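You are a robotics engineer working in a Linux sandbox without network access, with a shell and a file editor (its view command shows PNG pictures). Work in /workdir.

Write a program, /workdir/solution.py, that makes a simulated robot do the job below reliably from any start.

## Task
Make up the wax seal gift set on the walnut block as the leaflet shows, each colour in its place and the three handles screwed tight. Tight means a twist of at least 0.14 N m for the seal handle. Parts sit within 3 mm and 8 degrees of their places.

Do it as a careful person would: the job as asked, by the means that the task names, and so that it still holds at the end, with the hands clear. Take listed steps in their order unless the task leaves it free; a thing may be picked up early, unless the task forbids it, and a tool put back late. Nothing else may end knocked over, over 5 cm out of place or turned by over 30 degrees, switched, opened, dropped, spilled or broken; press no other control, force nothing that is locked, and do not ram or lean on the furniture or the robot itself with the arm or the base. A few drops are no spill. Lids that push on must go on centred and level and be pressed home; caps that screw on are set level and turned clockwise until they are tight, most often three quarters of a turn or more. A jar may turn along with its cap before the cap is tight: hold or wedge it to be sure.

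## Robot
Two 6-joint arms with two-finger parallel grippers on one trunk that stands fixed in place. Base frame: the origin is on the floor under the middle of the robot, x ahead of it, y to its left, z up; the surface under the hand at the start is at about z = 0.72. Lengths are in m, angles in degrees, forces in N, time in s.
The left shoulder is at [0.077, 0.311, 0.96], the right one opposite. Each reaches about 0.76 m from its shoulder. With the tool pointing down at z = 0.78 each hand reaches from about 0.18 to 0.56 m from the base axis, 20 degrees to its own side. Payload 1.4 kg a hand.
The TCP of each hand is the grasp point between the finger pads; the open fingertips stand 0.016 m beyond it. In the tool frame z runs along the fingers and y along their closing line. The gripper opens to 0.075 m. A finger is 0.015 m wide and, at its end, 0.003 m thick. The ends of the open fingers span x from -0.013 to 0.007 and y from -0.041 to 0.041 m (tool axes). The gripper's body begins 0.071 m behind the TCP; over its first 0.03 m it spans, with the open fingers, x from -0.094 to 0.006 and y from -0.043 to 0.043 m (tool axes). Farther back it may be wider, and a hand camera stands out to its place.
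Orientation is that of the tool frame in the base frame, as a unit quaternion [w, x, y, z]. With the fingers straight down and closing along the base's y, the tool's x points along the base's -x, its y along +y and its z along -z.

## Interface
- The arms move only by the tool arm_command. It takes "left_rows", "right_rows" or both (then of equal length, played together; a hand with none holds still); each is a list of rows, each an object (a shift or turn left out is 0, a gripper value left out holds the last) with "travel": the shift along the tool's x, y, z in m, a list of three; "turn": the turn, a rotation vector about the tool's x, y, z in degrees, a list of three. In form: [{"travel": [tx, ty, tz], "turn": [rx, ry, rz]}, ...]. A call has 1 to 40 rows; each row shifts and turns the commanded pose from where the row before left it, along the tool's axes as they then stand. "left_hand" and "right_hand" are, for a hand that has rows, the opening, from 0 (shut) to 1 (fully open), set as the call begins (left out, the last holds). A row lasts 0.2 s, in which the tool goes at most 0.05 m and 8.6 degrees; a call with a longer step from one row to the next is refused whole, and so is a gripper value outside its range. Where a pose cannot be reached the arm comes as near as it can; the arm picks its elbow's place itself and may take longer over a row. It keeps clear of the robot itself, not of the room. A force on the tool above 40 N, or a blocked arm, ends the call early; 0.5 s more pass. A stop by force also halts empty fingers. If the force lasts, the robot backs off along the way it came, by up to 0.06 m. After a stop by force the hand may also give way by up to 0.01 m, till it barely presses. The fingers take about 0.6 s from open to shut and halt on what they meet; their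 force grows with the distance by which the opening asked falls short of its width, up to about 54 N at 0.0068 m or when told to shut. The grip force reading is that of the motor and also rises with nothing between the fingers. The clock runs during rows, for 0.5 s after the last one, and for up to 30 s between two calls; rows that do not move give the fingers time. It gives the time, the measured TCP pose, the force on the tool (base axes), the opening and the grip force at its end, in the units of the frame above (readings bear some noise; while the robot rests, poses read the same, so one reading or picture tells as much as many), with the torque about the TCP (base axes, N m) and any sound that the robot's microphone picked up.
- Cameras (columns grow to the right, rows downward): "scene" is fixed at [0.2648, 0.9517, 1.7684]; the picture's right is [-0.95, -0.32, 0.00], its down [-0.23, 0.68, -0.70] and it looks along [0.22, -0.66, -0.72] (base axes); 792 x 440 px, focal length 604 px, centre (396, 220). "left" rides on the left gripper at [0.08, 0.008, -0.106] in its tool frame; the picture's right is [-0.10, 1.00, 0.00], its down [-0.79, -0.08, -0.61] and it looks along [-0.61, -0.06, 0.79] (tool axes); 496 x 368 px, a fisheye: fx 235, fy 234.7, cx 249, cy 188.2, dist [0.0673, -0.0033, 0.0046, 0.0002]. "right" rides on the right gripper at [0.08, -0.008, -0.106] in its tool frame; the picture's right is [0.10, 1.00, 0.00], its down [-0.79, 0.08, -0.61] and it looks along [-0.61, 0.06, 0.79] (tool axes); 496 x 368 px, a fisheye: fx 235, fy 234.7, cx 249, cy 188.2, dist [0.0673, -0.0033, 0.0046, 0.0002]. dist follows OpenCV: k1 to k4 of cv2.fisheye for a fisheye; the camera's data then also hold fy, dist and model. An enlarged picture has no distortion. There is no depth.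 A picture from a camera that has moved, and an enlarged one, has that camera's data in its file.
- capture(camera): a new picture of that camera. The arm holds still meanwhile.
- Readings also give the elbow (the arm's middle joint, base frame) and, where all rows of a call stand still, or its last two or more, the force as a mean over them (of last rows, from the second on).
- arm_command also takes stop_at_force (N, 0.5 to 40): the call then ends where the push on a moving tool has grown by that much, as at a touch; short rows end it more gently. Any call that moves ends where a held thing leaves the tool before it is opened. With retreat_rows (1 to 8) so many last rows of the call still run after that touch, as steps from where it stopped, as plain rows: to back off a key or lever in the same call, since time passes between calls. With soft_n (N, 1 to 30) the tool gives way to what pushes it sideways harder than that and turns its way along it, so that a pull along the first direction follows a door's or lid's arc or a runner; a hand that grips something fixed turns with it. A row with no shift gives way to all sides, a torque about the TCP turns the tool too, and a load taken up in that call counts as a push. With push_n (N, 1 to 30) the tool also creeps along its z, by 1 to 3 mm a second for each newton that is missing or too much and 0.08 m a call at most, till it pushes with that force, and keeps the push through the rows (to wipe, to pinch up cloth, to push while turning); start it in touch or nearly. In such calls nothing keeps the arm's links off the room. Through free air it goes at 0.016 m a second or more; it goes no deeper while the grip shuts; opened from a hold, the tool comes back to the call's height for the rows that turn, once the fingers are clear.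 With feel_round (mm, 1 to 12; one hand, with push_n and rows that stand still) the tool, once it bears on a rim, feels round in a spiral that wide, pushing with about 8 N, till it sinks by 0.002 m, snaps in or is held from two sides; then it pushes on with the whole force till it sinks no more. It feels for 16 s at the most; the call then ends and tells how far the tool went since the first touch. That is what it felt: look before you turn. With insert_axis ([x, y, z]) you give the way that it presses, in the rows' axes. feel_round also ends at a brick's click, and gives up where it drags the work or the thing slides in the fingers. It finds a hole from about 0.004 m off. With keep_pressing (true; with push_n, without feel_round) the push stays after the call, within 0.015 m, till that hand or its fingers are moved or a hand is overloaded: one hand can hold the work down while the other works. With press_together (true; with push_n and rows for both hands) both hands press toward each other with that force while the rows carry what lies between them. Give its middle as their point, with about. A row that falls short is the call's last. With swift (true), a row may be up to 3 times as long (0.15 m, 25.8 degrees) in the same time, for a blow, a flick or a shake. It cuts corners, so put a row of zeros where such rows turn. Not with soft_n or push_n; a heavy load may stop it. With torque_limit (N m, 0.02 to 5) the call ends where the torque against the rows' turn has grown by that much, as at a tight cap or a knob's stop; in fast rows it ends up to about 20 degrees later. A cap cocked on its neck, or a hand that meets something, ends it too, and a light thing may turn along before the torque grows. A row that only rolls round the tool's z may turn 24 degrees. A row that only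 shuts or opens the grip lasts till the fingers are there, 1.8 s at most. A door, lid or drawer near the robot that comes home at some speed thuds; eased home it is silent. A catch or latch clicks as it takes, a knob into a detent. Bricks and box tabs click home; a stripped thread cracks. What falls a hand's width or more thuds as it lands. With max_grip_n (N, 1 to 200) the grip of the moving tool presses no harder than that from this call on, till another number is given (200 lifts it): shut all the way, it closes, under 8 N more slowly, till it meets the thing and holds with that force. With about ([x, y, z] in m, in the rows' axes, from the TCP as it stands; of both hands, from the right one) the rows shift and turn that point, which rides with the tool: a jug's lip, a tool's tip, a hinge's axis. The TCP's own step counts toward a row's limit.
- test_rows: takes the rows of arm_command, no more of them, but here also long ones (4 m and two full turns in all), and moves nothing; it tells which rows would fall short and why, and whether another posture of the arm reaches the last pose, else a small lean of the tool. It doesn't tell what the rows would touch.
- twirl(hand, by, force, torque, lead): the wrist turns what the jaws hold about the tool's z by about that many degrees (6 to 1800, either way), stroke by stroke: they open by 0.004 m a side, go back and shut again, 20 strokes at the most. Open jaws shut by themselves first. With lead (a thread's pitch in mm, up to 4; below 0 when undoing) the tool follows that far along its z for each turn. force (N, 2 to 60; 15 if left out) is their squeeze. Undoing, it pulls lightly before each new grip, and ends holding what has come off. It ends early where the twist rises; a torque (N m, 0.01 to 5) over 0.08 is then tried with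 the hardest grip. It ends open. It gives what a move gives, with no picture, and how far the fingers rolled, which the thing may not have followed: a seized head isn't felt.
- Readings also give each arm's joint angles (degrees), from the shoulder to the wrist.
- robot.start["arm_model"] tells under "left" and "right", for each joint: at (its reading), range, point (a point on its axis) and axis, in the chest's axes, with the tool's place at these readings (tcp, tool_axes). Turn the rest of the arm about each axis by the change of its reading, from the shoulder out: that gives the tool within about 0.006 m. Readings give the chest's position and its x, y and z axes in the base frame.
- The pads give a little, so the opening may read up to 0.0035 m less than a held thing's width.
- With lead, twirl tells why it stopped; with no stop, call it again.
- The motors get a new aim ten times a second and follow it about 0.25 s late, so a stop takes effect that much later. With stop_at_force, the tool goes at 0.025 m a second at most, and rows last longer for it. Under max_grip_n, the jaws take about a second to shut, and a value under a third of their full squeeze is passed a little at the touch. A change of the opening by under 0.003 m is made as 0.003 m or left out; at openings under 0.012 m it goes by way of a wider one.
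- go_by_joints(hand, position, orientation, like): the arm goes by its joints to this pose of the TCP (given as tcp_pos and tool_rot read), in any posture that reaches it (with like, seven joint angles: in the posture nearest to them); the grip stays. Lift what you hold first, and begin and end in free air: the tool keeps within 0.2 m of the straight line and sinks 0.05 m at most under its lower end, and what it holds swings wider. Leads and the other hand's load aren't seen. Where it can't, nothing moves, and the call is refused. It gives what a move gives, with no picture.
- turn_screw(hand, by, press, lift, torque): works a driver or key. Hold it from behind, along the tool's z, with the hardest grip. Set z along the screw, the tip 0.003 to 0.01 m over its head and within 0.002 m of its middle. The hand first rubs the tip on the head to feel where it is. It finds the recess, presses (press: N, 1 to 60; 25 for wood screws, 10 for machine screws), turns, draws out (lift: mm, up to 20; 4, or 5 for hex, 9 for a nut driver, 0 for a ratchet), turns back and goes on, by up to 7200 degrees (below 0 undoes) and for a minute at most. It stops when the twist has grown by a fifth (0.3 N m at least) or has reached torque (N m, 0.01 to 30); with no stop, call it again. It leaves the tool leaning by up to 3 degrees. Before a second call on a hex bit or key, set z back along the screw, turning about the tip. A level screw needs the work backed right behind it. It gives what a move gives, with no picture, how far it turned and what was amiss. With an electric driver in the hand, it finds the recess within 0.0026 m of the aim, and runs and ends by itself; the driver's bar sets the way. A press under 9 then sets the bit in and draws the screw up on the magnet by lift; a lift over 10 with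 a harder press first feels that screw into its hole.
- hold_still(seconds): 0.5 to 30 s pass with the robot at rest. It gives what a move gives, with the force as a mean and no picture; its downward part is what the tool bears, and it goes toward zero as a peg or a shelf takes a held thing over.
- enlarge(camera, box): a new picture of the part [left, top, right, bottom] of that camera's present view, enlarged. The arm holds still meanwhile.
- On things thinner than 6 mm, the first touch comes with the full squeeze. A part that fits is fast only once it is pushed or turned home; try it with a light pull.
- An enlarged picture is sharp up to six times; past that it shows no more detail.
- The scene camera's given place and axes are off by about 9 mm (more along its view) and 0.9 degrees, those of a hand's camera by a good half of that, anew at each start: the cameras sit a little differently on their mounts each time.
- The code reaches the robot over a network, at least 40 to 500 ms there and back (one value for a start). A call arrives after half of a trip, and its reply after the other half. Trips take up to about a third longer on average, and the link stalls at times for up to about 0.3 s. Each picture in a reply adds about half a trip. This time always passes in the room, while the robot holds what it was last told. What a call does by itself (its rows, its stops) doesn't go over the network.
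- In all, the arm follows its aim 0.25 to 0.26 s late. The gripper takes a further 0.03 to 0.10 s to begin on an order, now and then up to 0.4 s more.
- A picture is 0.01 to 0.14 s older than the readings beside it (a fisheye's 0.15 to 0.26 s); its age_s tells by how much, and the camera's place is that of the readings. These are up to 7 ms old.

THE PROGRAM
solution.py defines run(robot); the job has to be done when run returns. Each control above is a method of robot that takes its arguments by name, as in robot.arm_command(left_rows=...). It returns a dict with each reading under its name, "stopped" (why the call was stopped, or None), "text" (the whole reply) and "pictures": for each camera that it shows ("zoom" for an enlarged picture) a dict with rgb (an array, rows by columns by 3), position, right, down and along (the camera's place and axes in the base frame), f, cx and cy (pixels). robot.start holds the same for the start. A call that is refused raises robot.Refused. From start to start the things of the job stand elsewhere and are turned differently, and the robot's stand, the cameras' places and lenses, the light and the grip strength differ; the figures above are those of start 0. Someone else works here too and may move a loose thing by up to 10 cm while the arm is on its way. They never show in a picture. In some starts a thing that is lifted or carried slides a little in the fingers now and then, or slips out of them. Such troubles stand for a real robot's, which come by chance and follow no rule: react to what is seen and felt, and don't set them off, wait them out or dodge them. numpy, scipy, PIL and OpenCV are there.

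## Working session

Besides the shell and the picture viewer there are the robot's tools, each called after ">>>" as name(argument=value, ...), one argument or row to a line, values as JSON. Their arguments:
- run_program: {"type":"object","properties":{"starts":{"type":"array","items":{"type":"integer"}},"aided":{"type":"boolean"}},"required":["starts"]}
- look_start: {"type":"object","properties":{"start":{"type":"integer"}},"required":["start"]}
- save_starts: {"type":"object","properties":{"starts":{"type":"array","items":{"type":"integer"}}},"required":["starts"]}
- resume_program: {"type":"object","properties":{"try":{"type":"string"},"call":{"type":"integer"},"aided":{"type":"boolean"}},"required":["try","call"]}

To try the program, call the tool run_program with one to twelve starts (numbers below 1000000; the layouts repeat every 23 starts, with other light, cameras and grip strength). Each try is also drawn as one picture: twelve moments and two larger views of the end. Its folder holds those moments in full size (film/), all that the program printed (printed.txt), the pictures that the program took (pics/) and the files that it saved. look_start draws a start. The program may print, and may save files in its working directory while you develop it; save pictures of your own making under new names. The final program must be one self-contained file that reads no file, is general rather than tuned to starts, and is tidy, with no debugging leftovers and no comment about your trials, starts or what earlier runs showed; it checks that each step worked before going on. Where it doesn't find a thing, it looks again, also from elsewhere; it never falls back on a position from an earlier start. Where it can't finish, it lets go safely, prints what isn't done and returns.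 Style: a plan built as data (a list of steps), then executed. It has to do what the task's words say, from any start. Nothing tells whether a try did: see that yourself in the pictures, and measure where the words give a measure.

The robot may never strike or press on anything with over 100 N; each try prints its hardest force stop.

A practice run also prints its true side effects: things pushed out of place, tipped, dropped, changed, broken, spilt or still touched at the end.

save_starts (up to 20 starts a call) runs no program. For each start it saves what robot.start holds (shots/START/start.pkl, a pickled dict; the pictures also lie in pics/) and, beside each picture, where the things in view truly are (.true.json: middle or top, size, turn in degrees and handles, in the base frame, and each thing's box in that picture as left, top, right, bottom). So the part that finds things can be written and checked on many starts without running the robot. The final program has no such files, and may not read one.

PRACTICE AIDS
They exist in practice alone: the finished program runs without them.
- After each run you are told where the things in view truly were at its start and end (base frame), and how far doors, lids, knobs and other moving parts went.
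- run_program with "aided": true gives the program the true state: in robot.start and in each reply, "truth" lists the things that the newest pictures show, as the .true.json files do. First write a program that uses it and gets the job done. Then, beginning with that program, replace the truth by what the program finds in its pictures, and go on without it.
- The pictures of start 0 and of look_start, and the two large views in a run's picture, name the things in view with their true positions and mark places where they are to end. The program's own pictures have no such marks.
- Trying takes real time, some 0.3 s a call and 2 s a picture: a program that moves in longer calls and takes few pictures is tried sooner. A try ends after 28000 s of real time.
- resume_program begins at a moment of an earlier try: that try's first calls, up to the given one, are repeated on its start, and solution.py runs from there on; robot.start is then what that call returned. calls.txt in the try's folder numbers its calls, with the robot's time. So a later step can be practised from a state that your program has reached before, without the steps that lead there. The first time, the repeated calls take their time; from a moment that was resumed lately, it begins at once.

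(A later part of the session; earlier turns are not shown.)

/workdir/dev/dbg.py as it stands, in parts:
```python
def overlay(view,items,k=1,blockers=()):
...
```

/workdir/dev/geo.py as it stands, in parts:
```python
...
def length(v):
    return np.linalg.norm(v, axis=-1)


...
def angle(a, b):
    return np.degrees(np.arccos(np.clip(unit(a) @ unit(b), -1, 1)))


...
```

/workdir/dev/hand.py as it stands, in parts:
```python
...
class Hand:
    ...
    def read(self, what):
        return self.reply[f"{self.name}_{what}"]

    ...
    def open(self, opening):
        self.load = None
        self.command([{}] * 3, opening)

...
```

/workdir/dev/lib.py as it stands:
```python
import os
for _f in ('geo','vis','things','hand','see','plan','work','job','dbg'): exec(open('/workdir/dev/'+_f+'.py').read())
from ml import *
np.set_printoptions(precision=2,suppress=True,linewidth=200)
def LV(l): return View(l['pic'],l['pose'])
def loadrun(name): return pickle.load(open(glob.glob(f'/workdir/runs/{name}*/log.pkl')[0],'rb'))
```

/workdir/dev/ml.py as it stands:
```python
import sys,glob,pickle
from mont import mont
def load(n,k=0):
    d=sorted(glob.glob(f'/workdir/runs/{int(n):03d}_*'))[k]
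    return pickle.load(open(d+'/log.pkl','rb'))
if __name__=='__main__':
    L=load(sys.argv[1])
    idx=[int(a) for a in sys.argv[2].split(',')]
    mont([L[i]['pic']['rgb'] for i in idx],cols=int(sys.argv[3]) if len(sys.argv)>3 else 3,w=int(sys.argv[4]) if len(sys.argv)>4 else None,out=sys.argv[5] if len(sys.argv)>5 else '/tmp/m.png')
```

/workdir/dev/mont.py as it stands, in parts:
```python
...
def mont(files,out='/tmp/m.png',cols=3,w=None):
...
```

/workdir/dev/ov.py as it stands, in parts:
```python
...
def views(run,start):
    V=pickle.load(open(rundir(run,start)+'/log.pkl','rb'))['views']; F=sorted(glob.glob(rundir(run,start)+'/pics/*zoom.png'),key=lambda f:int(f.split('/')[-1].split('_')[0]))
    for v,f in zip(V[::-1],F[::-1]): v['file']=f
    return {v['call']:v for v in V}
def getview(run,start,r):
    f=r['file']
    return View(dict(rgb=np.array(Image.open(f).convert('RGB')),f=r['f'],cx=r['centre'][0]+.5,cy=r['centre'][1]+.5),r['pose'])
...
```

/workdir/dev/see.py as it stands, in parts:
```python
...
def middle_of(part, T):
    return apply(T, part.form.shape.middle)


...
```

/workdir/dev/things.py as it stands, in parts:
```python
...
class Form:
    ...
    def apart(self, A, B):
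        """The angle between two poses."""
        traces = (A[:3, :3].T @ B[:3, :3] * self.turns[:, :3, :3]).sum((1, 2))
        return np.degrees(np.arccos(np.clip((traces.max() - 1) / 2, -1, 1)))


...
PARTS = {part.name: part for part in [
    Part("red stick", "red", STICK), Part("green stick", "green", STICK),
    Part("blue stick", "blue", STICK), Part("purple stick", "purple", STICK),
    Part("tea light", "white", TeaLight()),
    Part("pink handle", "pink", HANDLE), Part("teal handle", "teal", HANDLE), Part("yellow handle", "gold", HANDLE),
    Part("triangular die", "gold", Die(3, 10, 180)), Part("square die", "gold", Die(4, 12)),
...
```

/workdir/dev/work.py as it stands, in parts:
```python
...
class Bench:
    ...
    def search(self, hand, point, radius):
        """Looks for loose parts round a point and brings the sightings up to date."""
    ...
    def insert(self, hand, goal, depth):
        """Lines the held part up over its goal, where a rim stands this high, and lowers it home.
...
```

```bash
cd /workdir/dev; cat > c122.py <<'E'
import pickle,numpy as np
from lib import *
A,B=[pickle.load(open(f'/tmp/r_{k}.pkl','rb')) for k in ('old','new')]
n=0; same=0; D=[]
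for k in A:
    if k not in B: continue
    n+=1; a,b=A[k],B[k]
    for x in a:
        if x[2]<.25: continue
        y=[y for y in b if y[0]==x[0] and length(middle_of(PARTS[y[0]],y[1])-middle_of(PARTS[x[0]],x[1]))<.004 and PARTS[x[0]].form.apart(x[1],y[1])<12]
        if y: same+=1; D.append(y[0][2]-x[2])
        else: print(k,'OLD',x[0],'%.2f d%.2f t%.0f'%(x[2],x[3],angle(x[1][:3,2],Z)),'NEW',[(y[0],round(y[2],2),round(angle(y[1][:3,2],Z))) for y in b if length(middle_of(PARTS[y[0]],y[1])-middle_of(PARTS[x[0]],x[1]))<.03])
    for y in b:
        if y[2]>.25 and not any(length(middle_of(PARTS[y[0]],y[1])-middle_of(PARTS[x[0]],x[1]))<.03 and x[2]>.25 for x in a): print(k,'only NEW',y[0],'%.2f d%.2f t%.0f'%(y[2],y[3],angle(y[1][:3,2],Z)))
print(n,same,np.percentile(D,[0,1,5,50,95,99,100]))
E
OMP_NUM_THREADS=1 python3 c122.py
```

```text
(47, '220', 65) OLD hexagonal die 0.33 d0.28 t24 NEW [('square die', 0.32, 41)]
(47, '228', 161) OLD triangular die 0.38 d0.13 t32 NEW [('triangular die', 0.21, 43)]
(48, '228', 162) OLD triangular die 0.36 d0.14 t32 NEW [('triangular die', 0.25, 26)]
(48, '233', 59) OLD hexagonal die 0.60 d0.32 t1 NEW [('hexagonal die', 0.6, 124)]
(48, '238', 65) OLD triangular die 0.27 d0.30 t42 NEW [('yellow handle', 0.21, 103)]
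(50, '228', 49) OLD square die 0.31 d0.46 t45 NEW [('square die', 0.4, 159)]
(50, '228', 160) OLD triangular die 0.27 d0.14 t28 NEW [('square die', 0.22, 40)]
(50, '239', 56) OLD triangular die 0.57 d0.48 t0 NEW [('triangular die', 0.37, 179)]
(50, '239', 101) only NEW triangular die 0.33 d0.22 t159
(50, '245', 58) OLD hexagonal die 0.45 d0.45 t1 NEW [('hexagonal die', 0.5, 139)]
(50, '247', 58) OLD triangular die 0.45 d0.41 t42 NEW [('square die', 0.47, 143)]
(50, '256', 63) OLD hexagonal die 0.59 d0.32 t1 NEW [('hexagonal die', 0.62, 125)]
637 1132 [0.   0.   0.   0.   0.   0.   0.01]
```

```bash
cd /workdir/dev; grep -v -E "anchor|settle|loc q|board q| lag |RECOVER $" /workdir/runs/056_start1/trace.txt | awk '/STEP 2/,/STEP 4/' | cut -c1-190
```

```text
 64  118 STEP 2 overturn square die cpu 22
 68  124    see square di 0.70 [ 116 -388  -15] t0 TRUE[ 0  0 -1] t0
 68  124  take right  cost 0.9 w8 open17 lean50 roll0 skew0 room45
 71  132    see square di 0.76 [ 116 -389  -15] t1 TRUE[ 0  1 -1] t0; square di 0.25 [  88 -318   -4] t18
 71  132  take right  cost -0.6 w8 open17 lean49 roll0 skew0 room45
 76  141   shut w6.5 g47.0 F [-4.2, 1.2, -0.4]
 79  144    fit square die q0.74 at [ 113.5 -389.5   12. ] t12.9 moved [-8.4  8.5 -1.8] [ 0.8  0.3 -3.2] TRUE[-2  1  1] t1
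 79  144  put False [-223.8 -326.2  -15.5] r[-76.6 -64.3 -76.6]
 82  152    fit square die q0.73 at [-224.1 -326.1   24.1] t93.2 moved [-3.9  0.6  0. ] [-0.  -0.8  0.6] TRUE[3 3 1] t77
 86  157   pressed [-1.1 -4.4  4.4] [-1.4 -0.   0.5] F [0.0, 0.7, 6.1] M [-0.07, -0.07, -0.02] w6.5
 92  168    see hexagonal 0.68 [  95 -304   -6] t0 TRUE[ 0  0 -1] t0
 95  174    see pink hand 0.63 [-139 -306  -12] t96 TRUE[ 1  0 -2] t94; teal hand 0.41 [-125 -162   -8] t71 TRUE[-1  0 -2] t75; square di 0.73 [-219 -315  -15] t90 TRUE[ 0  0 -1] t90
 95  174  take right  cost 3.4 w24 open36 lean30 roll-2 skew0 room18
 98  186    see pink hand 0.56 [-142 -309  -15] t87 TRUE[4 3 1] t94; square di 0.73 [-221 -318  -16] t92 TRUE[2 3 0] t90
 98  186  take right  cost 1.9 w24 open36 lean28 roll-2 skew0 room18
104  194   shut w23.0 g37.0 F [0.2, -0.9, 0.1]
107  197    fit square die q0.81 at [-222.7 -330.    26.7] t91.8 moved [-0.3 -1.6  0.2] [ 0.4 -0.2 -2.2] TRUE[2 3 1] t90
107  197  put True [-186.1  100.6   -7.7] r[ -23.2 -133.5   -9.6]
110  205    fit square die q0.81 at [-186.3  100.5   28.8] t132.5 moved [1.4 1.9 0.3] [ 1.5 -0.5 -5.8] TRUE[ 1 -4 -5] t132
114  210   ! right F [-1.   0.  12.3]  
114  210   pressed [-0.5  0.   8.8] [-0.2  0.3  0.2] F [-1.0, 0.0, 12.3] M [0.0, -0.06, 0.01] w23.0
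117  214 OVERTURNED square die [-186.1  100.6   -7.7] r[ -23.2 -133.5   -9.6]
117  214 STEP 3 the square die in the square pocket cpu 35
123  227    see blue stic 0.37 [-73 198 -11] t1; square di 0.63 [-188   96  -18] t133 TRUE[-5  2  1] t135
123  227  take left  cost 3.1 w24 open36 lean2 roll2 skew0 room26
127  235    see square di 0.30 [-193   98  -19] t92
130  239    see square di 0.53 [-188   95  -18] t128 TRUE[-5  3  1] t135
130  239  take left  cost 4.6 w16 open25 lean30 roll-26 skew12 room23
133  248    see square di 0.36 [-189   99  -18] t151
133  248  take right  cost 8.2 w24 open36 lean18 roll-7 skew0 room12
139  263    see square di 0.46 [-195   99  -16] t131 TRUE[ 2 -1 -1] t135
139  263  take right  cost 1.7 w24 open36 lean11 roll-3 skew0 room14
144  272   shut w23.4 g37.2 F [2.1, 2.3, 4.5]
145  274   ! right F [-2.2 -2.4 -0.4] stopped in row 4 (right hand): the held thing left the tool; the commanded pose is now the measured one stopped in row 4 (right hand): the held thing le
145  274 SETBACK the square die has slipped
148  278 STEP 3 the square die in the square pocket cpu 44
154  290    see blue stic 0.38 [-73 198 -11] t1; square di 0.48 [-176   94  -16] t91 TRUE[1 0 0] t90
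154  290  take left  cost 1.2 w16 open28 lean15 roll1 skew0 room46
157  300    see square di 0.47 [-175   94  -16] t90 TRUE[0 0 0] t90
157  300  take left  cost -0.3 w16 open28 lean15 roll0 skew0 room46
163  308   shut w15.5 g33.3 F [2.0, -0.3, 1.1]
166  310    fit square die q0.49 at [-166.1   82.3   28. ] t90.0 moved [ 0.4  0.4 -1. ] [-0.8 -0.6  0.6] TRUE[ 0  1 -2] t90
166  310    fit square die q0.49 at [-166.1   82.3   28. ] t90.0 moved [ 0.4  0.4 -1. ] [-0.8 -0.6  0.6] TRUE[ 0  1 -2] t90
166  310    fit square die q0.49 at [-166.1   82.3   28. ] t90.0 chosen TRUE[ 0  1 -2] t90
166  310  put False [-201.   234.2  -15.5] r[-76.6  64.3  76.6]
169  315    fit square die q0.51 at [-198.5  232.    22.5] t90.2 moved [ 0.  -0.1 -0.1] [ 0. -0. -0.] TRUE[2 0 0] t91
169  315    fit square die q0.51 at [-198.5  232.    22.5] t90.2 moved [ 0.  -0.1 -0.1] [ 0. -0. -0.] TRUE[2 0 0] t91
169  315    fit square die q0.51 at [-198.5  232.    22.5] t90.2 chosen TRUE[2 0 0] t91
172  319   ! left F [ 0.3 -0.6  0.2] stopped in row 6 (left hand): the held thing left the tool; the commanded pose is now the measured one stopped in row 6 (left hand): the held thing left 
172  319 SETBACK the square die has slipped
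175  323 STEP 3 the square die in the square pocket cpu 51
178  325    see purple st 0.53 [-136  375  -21] t0 TRUE[-1 -1  0] t0; square di 0.58 [-196  238  -15] t94 TRUE[ 0  1 -1] t90
178  325  take left  cost 1.0 w8 open17 lean27 roll-12 skew0 room29
181  336    see square di 0.52 [-196  240  -16] t90 TRUE[ 0 -1  0] t90
181  336  take left  cost -0.6 w8 open17 lean31 roll-7 skew0 room25
187  345   shut w0.0 g30.7 F [-1.0, 0.0, 1.6]
187  345 SETBACK the fingers have missed the square die
190  349 STEP 3 the square die in the square pocket cpu 55
193  357    see square di 0.53 [-195  223  -15] t86 TRUE[-1  9 -1] t90
193  357  take left  cost 1.2 w8 open17 lean36 roll-2 skew0 room33
196  365    see square di 0.58 [-196  231  -14] t86 TRUE[ 0  1 -2] t90
196  365  take left  cost 3.8 w8 open17 lean36 roll1 skew0 room20
200  379    see square di 0.68 [-193  234  -16] t94 TRUE[-3 -2  0] t90
200  379  take left  cost 4.5 w8 open17 lean44 roll2 skew0 room24
203  387   ! left F [1.3 1.8 1.3] stopped in row 5 (left hand): the force on the tool changed by as much as was asked; the commanded pose now lies on the row's line, as far along as the tool
205  390   shut w0.0 g30.5 F [-1.0, -0.9, 3.1]
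205  390 SETBACK the fingers have missed the square die
208  393 STEP 4 overturn hexagonal die cpu 61
```

```bash
cd /workdir/dev; OMP_NUM_THREADS=1 python3 ov.py 56 1 123-139,154-200 4 400
```

```text
(no output)
```

View /tmp/m.png

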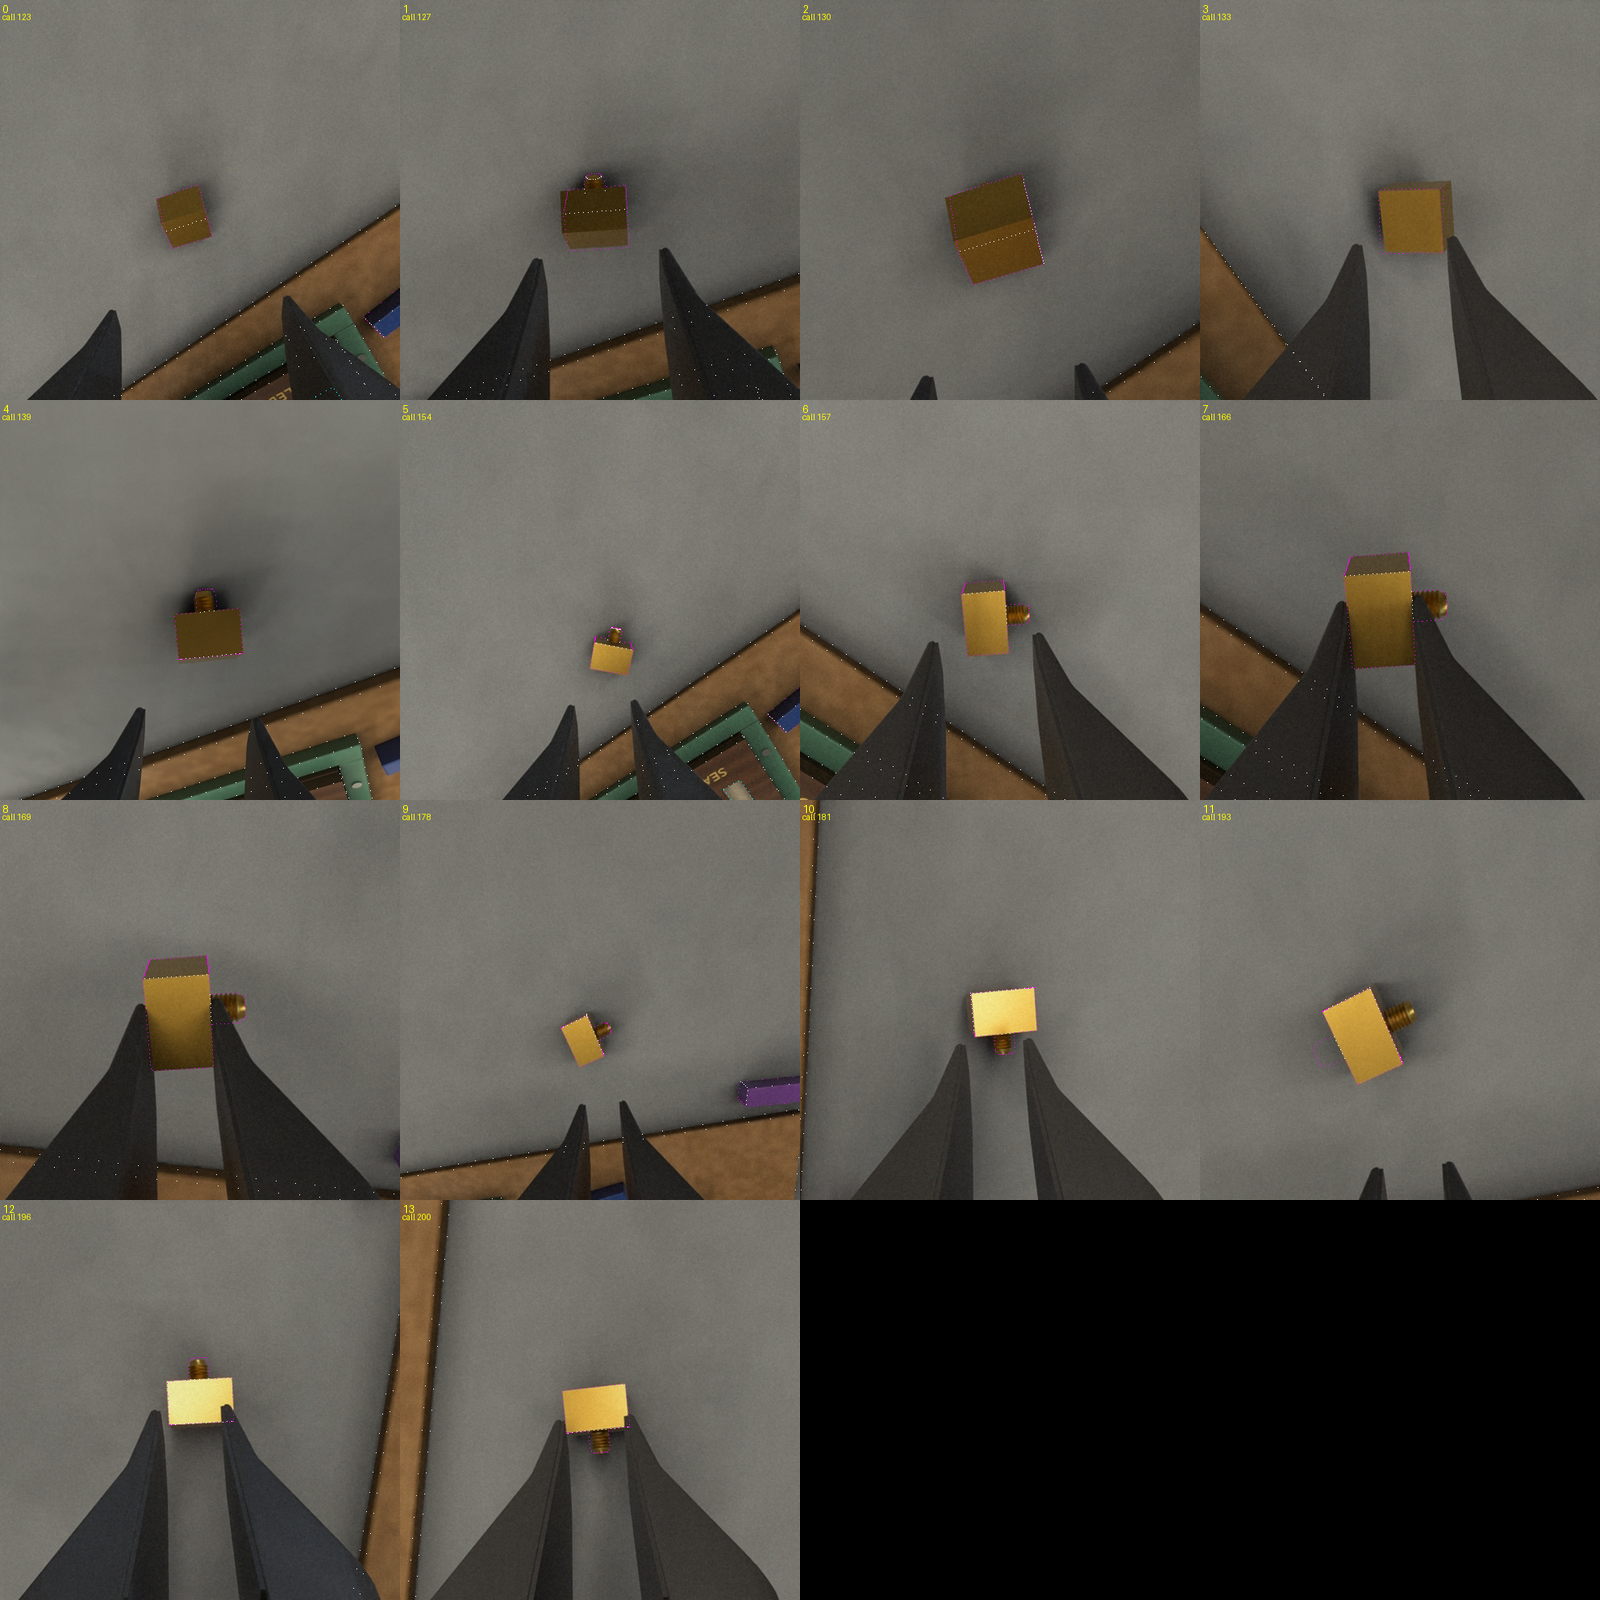

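```bash
cd /workdir/dev; for s in 286 1 5 17; do echo "=== $s"; grep -v -E "anchor|settle|loc q|board q| lag |RECOVER $|chosen" /workdir/runs/056_start$s/trace.txt | awk '/OVERTURNED/{p=1} /STEP (4|6) /{p=0} p' | grep -E "OVERT|see|take|shut|SETB|put |sits|! " | sed -E 's/(red stick|blue stic|green sti|purple st|pink hand|teal hand|yellow ha|tea light) [0-9.]+ \[[^]]*\] t[0-9]+( TRUE\[[^]]*\] t[0-9]+)?;? ?//g' | cut -c1-130; done | awk '{print}' | head -330
```

```text
=== 286
110  209 OVERTURNED square die [-191.8 -429.8   -7.7] r[128.7  45.7  18.9]
113  214    see square di 0.67 [-186 -434  -17] t135 TRUE[ 0 -1  0] t135; hexagonal 0.42 [-137 -340  -15] t0 TRUE[ 0  0 -1] t0
113  214  take right  cost 3.0 w24 open36 lean3 roll-3 skew0 room30
116  222    see square di 0.44 [-186 -437  -18] t136 TRUE[0 2 1] t135
116  222  take right  cost 1.5 w24 open36 lean2 roll-1 skew0 room32
121  230   shut w23.4 g34.6 F [-1.4, -0.4, 4.0]
125  233  put False [-147.5 -434.1  -15.5] r[ 76.6 -64.3  76.6]
139  256    see hexagonal 0.44 [-137 -340  -15] t0 TRUE[ 0  0 -1] t0; square di 0.63 [-144 -448  -16] t90 TRUE[0 0 0] t90; triangu
139  256  take right  cost 0.6 w8 open17 lean21 roll-3 skew0 room49
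142  266    see square di 0.62 [-144 -448  -16] t87 TRUE[0 0 0] t90
142  266  take right  cost 2.0 w8 open17 lean39 roll12 skew0 room21
145  271    see square di 0.31 [-146 -448  -15] t95
148  278    see square di 0.56 [-145 -448  -16] t94 TRUE[1 0 0] t90
148  278  take right  cost 1.1 w8 open17 lean30 roll-19 skew0 room36
151  286    see square di 0.46 [-144 -448  -17] t89 TRUE[0 0 1] t90
151  286  take right  cost -5.5 w8 open17 lean32 roll-14 skew0 room45
156  296   shut w6.2 g53.6 F [-1.4, 1.3, 1.4]
159  298  put False [-182.7 -132.3  -19. ] r[-28.7  20.1 107.1]
173  327    see square di 0.51 [-181 -136  -15] t2 TRUE[ 1 -1 -1] t0; 
173  327  take left  cost 0.5 w8 open17 lean30 roll1 skew0 room28
179  344    see square di 0.62 [-181 -143  -15] t0 TRUE[ 1  6 -1] t0
179  344  take left  cost -1.0 w8 open17 lean30 roll-0 skew0 room28
184  354   shut w6.2 g52.5 F [-1.3, 1.7, 3.0]
187  356  put True [ 36.  -40.   -6.8] r[  0.   0. 180.]
200  373  sits square die True 0.9
434  778 OVERTURNED hexagonal die [-199.5 -217.9   -6.6] r[-107.7  100.7   39.7]
439  791    see hexagonal 0.48 [-199 -205  -15] t140 TRUE[ 1 -1 -2] t139
439  791  take left  cost 5.3 w16 open25 lean41 roll38 skew12 room31
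444  805    see hexagonal 0.30 [-198 -209  -16] t140; hexagonal 0.23 [ -81 -350   -1] t25
444  805  take left  cost 3.8 w16 open25 lean40 roll38 skew12 room31
450  814   shut w15.6 g35.9 F [-1.0, 1.6, 1.4]
453  817  put False [-222.   181.1  -14. ] r[-61.9 -73.7 -61.9]
466  836    see hexagonal 0.60 [-220  192  -14] t91 TRUE[-1 -1 -1] t90
466  836  take left  cost 1.3 w8 open17 lean41 roll-0 skew0 room29
469  844    see hexagonal 0.52 [-221  194  -15] t90 TRUE[ 0 -3  0] t90
469  844  take left  cost -0.2 w8 open17 lean40 roll-1 skew0 room29
474  852   shut w6.2 g51.9 F [0.9, 1.6, 0.3]
477  854  put True [  36.  -100.    -6.8] r[  0.   0. 180.]
491  874  sits hexagonal die True 0.7
553  988 OVERTURNED triangular die [-189.  -333.8   -9.8] r[-20.  137.3 -53. ]
556  992    see triangula 0.21 [-187 -338  -16] t169
559  996    see triangula 0.55 [-181 -341  -18] t128; 
564 1006    see 
568 1012    see 
572 1018    see 
576 1023    see 
580 1029    see 
584 1035    see triangula 0.58 [-181 -342  -18] t128
589 1044    see triangula 0.61 [-181 -340  -18] t128
592 1050    see 
596 1055    see 
599 1060    see triangula 0.22 [-181 -342  -17] t127
602 1065    see triangula 0.49 [-181 -341  -18] t128
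607 1075    see 
610 1080    see 
613 1085    see 
616 1089    see 
620 1095    see 
623 1100    see triangula 0.27 [  19 -280    5] t41; triangula 0.50 [-181 -342  -18] t128
628 1111    see triangula 0.55 [-181 -341  -18] t128
631 1117    see triangula 0.17 [ 188 -184  -18] t90
634 1121    see 
638 1127    see triangula 0.37 [-181 -341  -17] t128
638 1127  take right  cost 3.6 w16 open25 lean26 roll-26 skew12 room36
641 1134    see triangula 0.37 [-181 -341  -18] t126
641 1134  take right  cost 1.7 w16 open25 lean27 roll-24 skew12 room45
646 1142   shut w15.1 g39.5 F [3.3, -0.9, 4.9]
649 1144  put False [-143.1 -434.2  -17.5] r[ 61.9 -73.7  61.9]
655 1154   ! right F [-3.1  0.7 15.6]  
656 1155   ! right F [-2.5 -0.9 15. ]  
662 1162    see triangula 0.40 [-145 -445  -18] t90
662 1162  take right  cost 0.9 w8 open17 lean40 roll0 skew0 room48
665 1171    see triangula 0.33 [-146 -445  -18] t90
665 1171  take right  cost -0.6 w8 open17 lean40 roll1 skew0 room47
671 1179   shut w6.2 g52.5 F [-0.5, 1.6, 7.0]
675 1182  put True [-32.  -40.   -6.8] r[  -0.   -0. -120.]
690 1207  sits triangular die True 0.9
=== 1
117  214 OVERTURNED square die [-186.1  100.6   -7.7] r[ -23.2 -133.5   -9.6]
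123  227    see square di 0.63 [-188   96  -18] t133 TRUE[-5  2  1] t135
123  227  take left  cost 3.1 w24 open36 lean2 roll2 skew0 room26
127  235    see square di 0.30 [-193   98  -19] t92
130  239    see square di 0.53 [-188   95  -18] t128 TRUE[-5  3  1] t135
130  239  take left  cost 4.6 w16 open25 lean30 roll-26 skew12 room23
133  248    see square di 0.36 [-189   99  -18] t151
133  248  take right  cost 8.2 w24 open36 lean18 roll-7 skew0 room12
139  263    see square di 0.46 [-195   99  -16] t131 TRUE[ 2 -1 -1] t135
139  263  take right  cost 1.7 w24 open36 lean11 roll-3 skew0 room14
144  272   shut w23.4 g37.2 F [2.1, 2.3, 4.5]
145  274   ! right F [-2.2 -2.4 -0.4] stopped in row 4 (right hand): the held thing left the tool; the commanded pose is now the m
145  274 SETBACK the square die has slipped
154  290    see square di 0.48 [-176   94  -16] t91 TRUE[1 0 0] t90
154  290  take left  cost 1.2 w16 open28 lean15 roll1 skew0 room46
157  300    see square di 0.47 [-175   94  -16] t90 TRUE[0 0 0] t90
157  300  take left  cost -0.3 w16 open28 lean15 roll0 skew0 room46
163  308   shut w15.5 g33.3 F [2.0, -0.3, 1.1]
166  310  put False [-201.   234.2  -15.5] r[-76.6  64.3  76.6]
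172  319   ! left F [ 0.3 -0.6  0.2] stopped in row 6 (left hand): the held thing left the tool; the commanded pose is now the mea
172  319 SETBACK the square die has slipped
178  325    see square di 0.58 [-196  238  -15] t94 TRUE[ 0  1 -1] t90
178  325  take left  cost 1.0 w8 open17 lean27 roll-12 skew0 room29
181  336    see square di 0.52 [-196  240  -16] t90 TRUE[ 0 -1  0] t90
181  336  take left  cost -0.6 w8 open17 lean31 roll-7 skew0 room25
187  345   shut w0.0 g30.7 F [-1.0, 0.0, 1.6]
187  345 SETBACK the fingers have missed the square die
193  357    see square di 0.53 [-195  223  -15] t86 TRUE[-1  9 -1] t90
193  357  take left  cost 1.2 w8 open17 lean36 roll-2 skew0 room33
196  365    see square di 0.58 [-196  231  -14] t86 TRUE[ 0  1 -2] t90
196  365  take left  cost 3.8 w8 open17 lean36 roll1 skew0 room20
200  379    see square di 0.68 [-193  234  -16] t94 TRUE[-3 -2  0] t90
200  379  take left  cost 4.5 w8 open17 lean44 roll2 skew0 room24
203  387   ! left F [1.3 1.8 1.3] stopped in row 5 (left hand): the force on the tool changed by as much as was asked; the command
205  390   shut w0.0 g30.5 F [-1.0, -0.9, 3.1]
205  390 SETBACK the fingers have missed the square die
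260  480 OVERTURNED hexagonal die [-179.6  107.6   -6.6] r[ 47.8 153.9 -57.9]
265  491    see hexagonal 0.35 [-199  226  -16] t135; hexagonal 0.61 [-179  101  -16] t140 TRUE[ 0  0 -1] t139
265  491  take right  cost 6.0 w16 open28 lean30 roll-26 skew24 room27
271  508    see hexagonal 0.30 [-180  106  -15] t140
276  521    see hexagonal 0.58 [-179  101  -16] t140 TRUE[ 0  0 -1] t139
276  521  take left  cost 5.4 w16 open25 lean40 roll-38 skew12 room23
279  526    see hexagonal 0.35 [-180  101  -16] t139; hexagonal 0.27 [-199  223  -16] t129
279  526  take left  cost 2.4 w16 open25 lean40 roll-37 skew12 room23
284  535   shut w15.5 g33.0 F [-1.1, 0.9, 2.1]
287  537  put False [-165.2  118.3  -14. ] r[ 61.9 -73.7  61.9]
300  555    see hexagonal 0.59 [-173  111  -14] t91 TRUE[ 0  0 -1] t90; hexagonal 0.23 [-193  225   -9] t46
300  555  take left  cost 1.7 w8 open17 lean41 roll0 skew0 room19
303  563    see hexagonal 0.45 [-173  111  -14] t91 TRUE[ 0  0 -1] t90
303  563  take left  cost 0.2 w8 open17 lean41 roll0 skew0 room19
308  570   shut w6.5 g44.4 F [1.1, -2.9, 2.9]
311  572  put True [  36.  -100.    -6.8] r[  0.   0. 180.]
325  593  sits hexagonal die True 0.6
411  740 OVERTURNED triangular die [-245.    26.5   -9.8] r[ -6.7 143.8  62.2]
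414  744    see triangula 0.37 [-243   34  -17] t128
417  749    see square di 0.64 [-194  229  -15] t94 TRUE[-1  0 -1] t90
423  760    see 
428  770    see 
432  775    see 
435  780    see square di 0.45 [-195  229  -16] t92
438  786    see triangula 0.37 [-242   34  -18] t128; square di 0.59 [-195  229  -16] t88
443  797    see triangula 0.64 [-242   36  -18] t128
446  802    see 
449  808    see 
452  812    see 
458  824    see triangula 0.36 [-244   33  -17] t128
458  824  take left  cost 3.7 w16 open28 lean38 roll38 skew0 room24
461  830    see triangula 0.46 [-242   32  -19] t127 TRUE[ 4  0 -1] t127
461  830  take left  cost 2.0 w16 open28 lean37 roll37 skew0 room29
466  838   shut w15.1 g34.6 F [0.7, -0.6, -0.4]
469  840  put False [-181.2  -42.   -17.5] r[-104.1  -37.9 -104.1]
470  843   ! left F [ 0.  -0.3 -0.9] stopped in row 8 (left hand): the held thing left the tool; the commanded pose is now the mea
470  843 SETBACK the triangular die has slipped
476  850    see triangula 0.50 [-215  -24  -15] t2 TRUE[ 5 -1 -1] t0
476  850  take right  cost 0.6 w8 open17 lean28 roll-0 skew0 room21
482  865    see triangula 0.73 [-219  -19  -14] t2 TRUE[ 9 -6 -2] t0
482  865  take right  cost -0.9 w8 open17 lean31 roll-1 skew0 room22
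487  872   shut w6.5 g45.3 F [1.2, 0.8, 3.7]
490  875  put True [-32.  -40.   -6.8] r[0. 0. 0.]
503  893  sits triangular die True 0.9
=== 5
170  290 OVERTURNED square die [-204.   405.4   -7.7] r[109.3 -88.8 -36.6]
173  293    see square di 0.58 [-210  403  -18] t134 TRUE[-7  0  1] t135
173  293  take left  cost 4.3 w16 open25 lean36 roll32 skew12 room28
176  302    see square di 0.75 [-217  402  -17] t136 TRUE[0 1 0] t135
176  302  take left  cost 2.6 w24 open36 lean1 roll-1 skew0 room25
179  309    see square di 0.32 [-214  403  -18] t135
182  313    see square di 0.54 [-217  402  -17] t134 TRUE[0 1 0] t135
182  313  take left  cost 5.6 w24 open36 lean1 roll-1 skew0 room27
185  317    see square di 0.37 [-214  404  -18] t135
185  317  take left  cost -0.4 w24 open36 lean0 roll-0 skew0 room27
190  324   shut w23.2 g37.1 F [-0.7, 1.0, 2.8]
193  326  put False [-198.1  380.5  -13. ] r[ 76.6 -64.3  76.6]
199  338   ! left F [ 1.1  3.8 15.9]  
200  339   ! left F [ 2.8  4.  16.8]  
208  352    see square di 0.61 [-196  369  -15] t91 TRUE[-1 -1 -1] t90
208  352  take left  cost 0.9 w8 open17 lean25 roll13 skew0 room36
212  361    see square di 0.41 [-196  366  -15] t88 TRUE[-1  2 -1] t90
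212  361  take left  cost -0.5 w8 open17 lean24 roll16 skew0 room40
215  366   ! left F [0.1 0.1 0.3] stopped in row 6 (left hand): the force on the tool changed by as much as was asked; the command
217  368   shut w0.0 g33.8 F [0.2, -0.5, -0.5]
217  368 SETBACK the fingers have missed the square die
223  378    see square di 0.65 [-206  373  -15] t91 TRUE[-1 -1 -1] t90
223  378  take left  cost 2.3 w8 open17 lean34 roll-13 skew0 room18
226  387    see square di 0.56 [-206  372  -16] t92 TRUE[-1  0  0] t90
226  387  take left  cost 0.9 w8 open17 lean32 roll-2 skew0 room16
232  395   shut w0.0 g33.3 F [0.9, -0.2, 0.3]
232  395 SETBACK the fingers have missed the square die
239  406    see square di 0.69 [-207  377  -15] t91 TRUE[ 0  0 -1] t90
239  406  take left  cost 1.9 w8 open17 lean33 roll12 skew0 room17
242  416    see square di 0.47 [-205  375  -15] t91 TRUE[-2  2 -1] t90
242  416  take left  cost 0.5 w8 open17 lean37 roll21 skew0 room26
247  423   shut w6.5 g49.2 F [-0.2, 0.3, 1.0]
250  425  put False [-183.1   94.6  -19. ] r[ 26.1  21.9 -97.4]
263  446    see square di 0.54 [-184   99  -15] t2 TRUE[ 1  1 -1] t0
263  446  take right  cost 0.5 w8 open17 lean28 roll-1 skew0 room26
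269  462    see square di 0.65 [-184  105  -15] t0 TRUE[ 1 -5 -1] t0
269  462  take right  cost -1.0 w8 open17 lean30 roll0 skew0 room26
275  470   shut w6.3 g51.4 F [-1.1, -0.4, 2.7]
278  472  put True [ 36.  -40.   -6.8] r[0. 0. 0.]
286  484   ! right F [-6.2 -2.5 12.3]  
287  484   ! right F [-5.  -1.5 11.6]  
288  485   ! right F [-5.1 -1.9 12.5]  
299  497  sits square die True 0.9
367  613 OVERTURNED hexagonal die [-191.6 -118.1   -6.6] r[ 76.  148.7 -61.5]
370  618    see hexagonal 0.56 [-194 -128  -16] t139 TRUE[ 0  0 -1] t139
370  618  take right  cost 2.9 w27 open39 lean30 roll-19 skew0 room41
374  626    see hexagonal 0.32 [-193 -128  -17] t139
374  626  take right  cost 1.4 w27 open39 lean30 roll-19 skew0 room41
379  633   shut w26.0 g38.3 F [2.3, -0.2, 0.5]
382  635  put False [-176.1  -63.7  -14. ] r[-84.9 -30.9 -15.7]
396  664    see hexagonal 0.60 [-179  -50  -14] t90 TRUE[ 1 -3 -1] t90
396  664  take right  cost 2.0 w8 open17 lean40 roll-0 skew0 room17
399  670    see hexagonal 0.29 [-179  -49  -14] t90
402  676    see hexagonal 0.55 [-179  -51  -14] t90 TRUE[ 1 -2 -1] t90
402  676  take right  cost 5.0 w8 open17 lean40 roll-0 skew0 room17
405  683    see hexagonal 0.34 [-179  -49  -13] t90
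405  683  take right  cost 2.1 w8 open17 lean40 roll-0 skew0 room17
410  690   shut w6.5 g49.6 F [-0.4, 0.6, 1.6]
413  692  put True [  36.  -100.    -6.8] r[  -0.   -0. -120.]
426  711  sits hexagonal die True 0.2
500  816 OVERTURNED triangular die [-206.7 -141.5   -9.8] r[ -67.6 -113.1  -32.9]
503  819    see triangula 0.37 [-213 -137  -18] t127
508  830    see 
511  832    see 
517  843    see 
520  848    see triangula 0.18 [249 356  21] t1; 
525  860    see 
528  866    see 
532  871    see 
537  880    see triangula 0.61 [-213 -138  -18] t127
540  886    see 
543  891    see 
546  895    see 
549  900    see triangula 0.39 [-214 -137  -17] t127
549  900  take right  cost 3.9 w16 open25 lean29 roll25 skew12 room24
552  906    see triangula 0.30 [-213 -136  -17] t127; 
552  906  take right  cost 2.4 w16 open25 lean29 roll25 skew12 room24
557  913   shut w15.4 g36.5 F [-0.3, 1.4, 0.3]
560  915  put False [-172.7 -164.   -17.5] r[-61.9 -73.7 -61.9]
575  930    see triangula 0.59 [-175 -152  -18] t90 TRUE[ 1 -1  5] t90
575  930  take right  cost 1.9 w8 open17 lean40 roll-0 skew0 room18
578  938    see triangula 0.56 [-174 -149  -18] t90 TRUE[ 0 -4  5] t90
578  938  take right  cost 0.3 w8 open17 lean40 roll-0 skew0 room19
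583  944   shut w6.3 g50.4 F [0.0, 1.9, 3.3]
586  947  put True [-32.  -40.   -6.8] r[  -0.   -0. -120.]
599  964  sits triangular die True 0.5
=== 17
121  204 OVERTURNED square die [-229.7   63.6   -7.7] r[ -93.5 -106.3  -38.6]
124  209    see square di 0.79 [-238   80  -16] t135 TRUE[ 2  0 -1] t135
124  209  take left  cost 4.2 w16 open25 lean36 roll33 skew12 room43
127  216    see square di 0.32 [-236   74  -11] t52
131  222    see square di 0.74 [-239   80  -16] t135 TRUE[ 3  0 -1] t135
131  222  take left  cost 7.2 w16 open25 lean36 roll33 skew12 room41
134  227    see square di 0.30 [-235   75  -10] t51
137  233    see square di 0.79 [-239   80  -16] t135 TRUE[ 3  0 -1] t135
137  233  take left  cost 10.2 w16 open25 lean36 roll33 skew12 room42
141  238    see square di 0.32 [-236   75  -10] t52
144  243    see square di 0.75 [-239   80  -16] t135 TRUE[ 3  0 -1] t135
144  243  take left  cost 13.2 w16 open25 lean36 roll33 skew12 room41
147  248    see square di 0.31 [-235   74  -10] t52
150  254    see square di 0.81 [-239   80  -16] t135 TRUE[ 3  0 -1] t135
150  254  take left  cost 16.2 w16 open25 lean36 roll33 skew12 room42
153  259    see square di 0.31 [-235   75  -10] t52
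156  264    see square di 0.81 [-239   80  -16] t135 TRUE[ 3  0 -1] t135
156  264  take left  cost 13.6 w16 open28 lean46 roll41 skew24 room14
159  270    see square di 0.39 [-240   78  -16] t135
162  275    see square di 0.44 [-238   80  -16] t135 TRUE[ 2  0 -1] t135
162  275  take left  cost 19.2 w16 open25 lean35 roll33 skew12 room41
166  281    see square di 0.30 [-235   74  -10] t51
166  281 SETBACK the square die is not seen the same way twice
172  290    see square di 0.81 [-239   80  -16] t135 TRUE[ 3  0 -1] t135
172  290  take left  cost 16.6 w16 open28 lean46 roll40 skew24 room14
175  297    see square di 0.39 [-240   78  -16] t135
178  302    see square di 0.70 [-239   80  -16] t135 TRUE[ 3  0 -1] t135
178  302  take left  cost 22.2 w16 open25 lean35 roll33 skew12 room41
181  307    see square di 0.31 [-236   74  -10] t51
185  313    see square di 0.75 [-239   80  -16] t135 TRUE[ 3  0 -1] t135
185  313  take left  cost 18.8 w16 open28 lean45 roll40 skew24 room16
188  318    see square di 0.38 [-240   78  -16] t135
188  318  take left  cost 13.3 w16 open28 lean45 roll40 skew24 room15
191  323   ! left F [1.6 0.  1.4] stopped in row 5 (left hand): the force on the tool changed by as much as was asked; the command
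193  326   shut w15.0 g35.5 F [-1.5, 1.0, 0.9]
196  328  put False [-198.5  198.7  -15.5] r[-76.6 -64.3 -76.6]
211  345    see square di 0.71 [-198  212  -15] t90 TRUE[ 0 -1 -1] t90
211  345  take left  cost 1.0 w8 open17 lean40 roll2 skew0 room44
214  353    see square di 0.61 [-197  213  -15] t93 TRUE[-1 -2 -1] t90
214  353  take left  cost 2.5 w8 open17 lean43 roll2 skew0 room44
217  358   ! left F [2.7 2.1 3.4] stopped in row 6 (left hand): the force on the tool changed by as much as was asked; the command
219  361   shut w6.0 g49.8 F [0.9, 1.4, 1.3]
220  362   ! left F [ 0.3  0.3 -1.8] stopped in row 2 (left hand): the held thing left the tool; the commanded pose is now the mea
220  362 SETBACK the square die has slipped
226  371    see square di 0.49 [-195  160  -16] t91 TRUE[0 2 0] t90
226  371  take left  cost 1.3 w16 open28 lean18 roll1 skew0 room38
229  378    see square di 0.51 [-194  164  -16] t91 TRUE[-1 -2  0] t90
229  378  take left  cost -0.1 w16 open28 lean15 roll1 skew0 room36
234  386   shut w15.4 g35.2 F [-0.6, -0.7, -0.1]
237  388  put False [-198.   199.4  -15.5] r[-61.9  73.7  61.9]
250  404    see square di 0.71 [-200  214  -15] t90 TRUE[ 0 -1 -1] t90
250  404  take left  cost 4.0 w8 open17 lean40 roll1 skew0 room44
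253  414    see square di 0.59 [-199  214  -16] t96 TRUE[-1 -1  0] t90
253  414  take left  cost 2.0 w8 open17 lean36 roll0 skew0 room41
259  422   shut w6.2 g48.3 F [-0.7, 0.2, 0.9]
262  424  put False [-186.2  -63.3  -19. ] r[  33.9   15.8 -126.4]
276  451    see square di 0.64 [-188  -62  -15] t1 TRUE[ 0 -1 -1] t0
276  451  take left  cost 0.5 w8 open17 lean31 roll-0 skew0 room27
280  459    see square di 0.80 [-188  -66  -15] t1 TRUE[ 0  3 -1] t0
280  459  take left  cost -1.1 w8 open17 lean31 roll0 skew0 room29
285  466   shut w6.4 g49.1 F [-0.8, 1.3, 1.4]
289  469  put True [ 36.  -40.   -6.8] r[ -0.  -0. -90.]
302  487  sits square die True 0.7
356  586 OVERTURNED hexagonal die [-224.9 -418.    -6.6] r[ -49.5 -132.1  -18.3]
359  591    see hexagonal 0.66 [-229 -411  -16] t139 TRUE[ 0  0 -1] t139
359  591  take right  cost 3.3 w27 open39 lean30 roll20 skew0 room24
362  598    see hexagonal 0.34 [-230 -412  -16] t139
362  598  take right  cost 1.8 w27 open39 lean30 roll20 skew0 room23
367  604   shut w26.0 g36.4 F [-0.9, 1.0, 2.4]
370  607  put False [-186.8 -335.7  -11.5] r[ 90.1 -15.9  31.3]
384  634    see hexagonal 0.66 [-185 -353  -14] t90 TRUE[ 0  1 -1] t90
384  634  take right  cost 1.0 w8 open17 lean41 roll0 skew0 room46
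388  642    see hexagonal 0.50 [-184 -352  -14] t91 TRUE[-1  0 -1] t90
388  642  take right  cost -0.5 w8 open17 lean41 roll1 skew0 room45
393  648   shut w6.4 g49.5 F [0.1, 0.7, 2.1]
396  651  put True [  36.  -100.    -6.8] r[  0.   0. 180.]
410  671  sits hexagonal die True 0.7
524  863 OVERTURNED triangular die [-185.7  172.3   -9.8] r[-125.5  -68.9  -61.1]
527  866    see triangula 0.62 [-187  169  -18] t90 TRUE[-3  3 -3] t90
527  866  take left  cost 0.6 w8 open17 lean20 roll-0 skew0 room43
531  875    see triangula 0.56 [-186  171  -18] t90 TRUE[-4  1 -3] t90
531  875  take left  cost -0.9 w8 open17 lean20 roll-1 skew0 room44
536  882   shut w6.2 g48.9 F [-1.9, -0.4, 0.5]
```

```bash
cd /workdir/dev; cat > c123.py <<'E'
"""stud grips on dies that lie on a side"""
import glob,re,collections
C=collections.defaultdict(lambda:[0,0,0])
for d in sorted(glob.glob('/workdir/runs/0[3-5]*_start*')):
    try: L=open(d+'/trace.txt').read().split('\n')
    except FileNotFoundError: continue
    run=int(d.split('/')[-1][:3])
    if run<38: continue
    step=see=take=None; stop=False
    for i,l in enumerate(L):
        if ' STEP ' in l: step=l
        elif ' see ' in l: see=l
        elif ' take ' in l: take=l; stop=False
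        elif 'force on the tool changed' in l: stop=True
        elif ' shut ' in l and take and ' w8 ' in take:
            m=re.search(r'(square|hexagonal|triangula)',step)
            ts=re.findall(r'%s\w* ?\w* ([0-9.]+) \[([^]]*)\] t(\d+)'%m.group(1),see)
            if not ts: continue
            t=int(max(ts)[2]); nxt=' '.join(L[i+1:i+5]); bad='missed' in nxt or bool(re.search(r'row [1-4] .*left the tool',' '.join(L[i+1:i+2])))
            k=(m.group(1),'side' if 60<t<120 else 'up'); C[k][0]+=1; C[k][1]+=bad; C[k][2]+=stop
            if k[1]=='side' and (bad or stop): print(d.split('/')[-1],k[0],'BAD'*bad,'stop'*stop,take[4:90],max(ts)[1])
            take=None
for k in sorted(C): print(k,C[k])
E
python3 c123.py
```

```text
039_start104 square BAD stop  667  take left  cost -0.4 w8 open17 lean29 roll1 skew0 room22 -165  199  -15
056_start1 square BAD   336  take left  cost -0.6 w8 open17 lean31 roll-7 skew0 room25 -196  240  -16
056_start1 square BAD stop  379  take left  cost 4.5 w8 open17 lean44 roll2 skew0 room24 -193  234  -16
056_start17 square BAD stop  353  take left  cost 2.5 w8 open17 lean43 roll2 skew0 room44 -197  213  -15
056_start5 square BAD stop  361  take left  cost -0.5 w8 open17 lean24 roll16 skew0 room40 -196  366  -15
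056_start5 square BAD   387  take left  cost 0.9 w8 open17 lean32 roll-2 skew0 room16 -206  372  -16
('hexagonal', 'side') [4, 0, 0]
('hexagonal', 'up') [101, 1, 0]
('square', 'side') [14, 6, 4]
('square', 'up') [109, 5, 0]
('triangula', 'side') [10, 0, 0]
('triangula', 'up') [96, 1, 0]
```

```bash
cd /workdir/dev; cat > /tmp/o.py <<'E'
import sys; sys.path.insert(0,'/workdir/dev')
from ov import *
ims=[]
for s,cs in ((286,(556,599,638,641)),(17,(124,127,159,214)),(1,(414,458,127,133)),(5,(503,549,212,226))):
    V=views(56,s)
    for c in cs:
        r=V[c]; v=getview(56,s,r)
        im=Image.fromarray(overlay(v,[(PARTS[n].form.shape,T,(255,0,255)) for n,T,q in r['items']]))
        w=im.size[0]; im=im.crop((w//5,w//5,4*w//5,4*w//5)).resize((400,400))
        ImageDraw.Draw(im).text((3,15),'%d call %d %s'%(s,c,[round(float(i[2]),2) for i in r['items']]),fill=(255,255,0)); ims.append(np.array(im))
mont(ims,cols=4,w=400)
E
OMP_NUM_THREADS=1 python3 /tmp/o.py; sed -i "s/if k\[1\]=='side' and (bad or stop)/if bad/" c123.py; python3 c123.py
```

```text
039_start104 square BAD stop  667  take left  cost -0.4 w8 open17 lean29 roll1 skew0 room22 -165  199  -15
040_start113 hexagonal BAD   561  take right  cost -1.0 w8 open17 lean31 roll1 skew0 room27 -178   82  -15
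040_start113 triangula BAD   649  take right  cost -1.5 w8 open17 lean11 roll0 skew0 room49   -1 -298   -6
043_start160 square BAD   242  take right  cost -1.0 w8 open17 lean32 roll-3 skew0 room40  140 -178   -9
044_start160 square BAD   452  take right  cost -1.0 w8 open17 lean33 roll-3 skew0 room42  141 -179   -9
044_start22 square BAD   418  take right  cost -0.9 w8 open17 lean32 roll-3 skew0 room38  142 -179   -9
044_start45 square BAD   436  take right  cost -0.8 w8 open17 lean32 roll-3 skew0 room33  147 -178   -9
050_start228 square BAD   348  take right  cost -0.2 w8 open17 lean15 roll8 skew0 room19 -136  -70  -11
056_start1 square BAD   336  take left  cost -0.6 w8 open17 lean31 roll-7 skew0 room25 -196  240  -16
056_start1 square BAD stop  379  take left  cost 4.5 w8 open17 lean44 roll2 skew0 room24 -193  234  -16
056_start17 square BAD stop  353  take left  cost 2.5 w8 open17 lean43 roll2 skew0 room44 -197  213  -15
056_start5 square BAD stop  361  take left  cost -0.5 w8 open17 lean24 roll16 skew0 room40 -196  366  -15
056_start5 square BAD   387  take left  cost 0.9 w8 open17 lean32 roll-2 skew0 room16 -206  372  -16
('hexagonal', 'side') [4, 0, 0]
('hexagonal', 'up') [101, 1, 0]
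('square', 'side') [14, 6, 4]
('square', 'up') [109, 5, 0]
('triangula', 'side') [10, 0, 0]
('triangula', 'up') [96, 1, 0]
```

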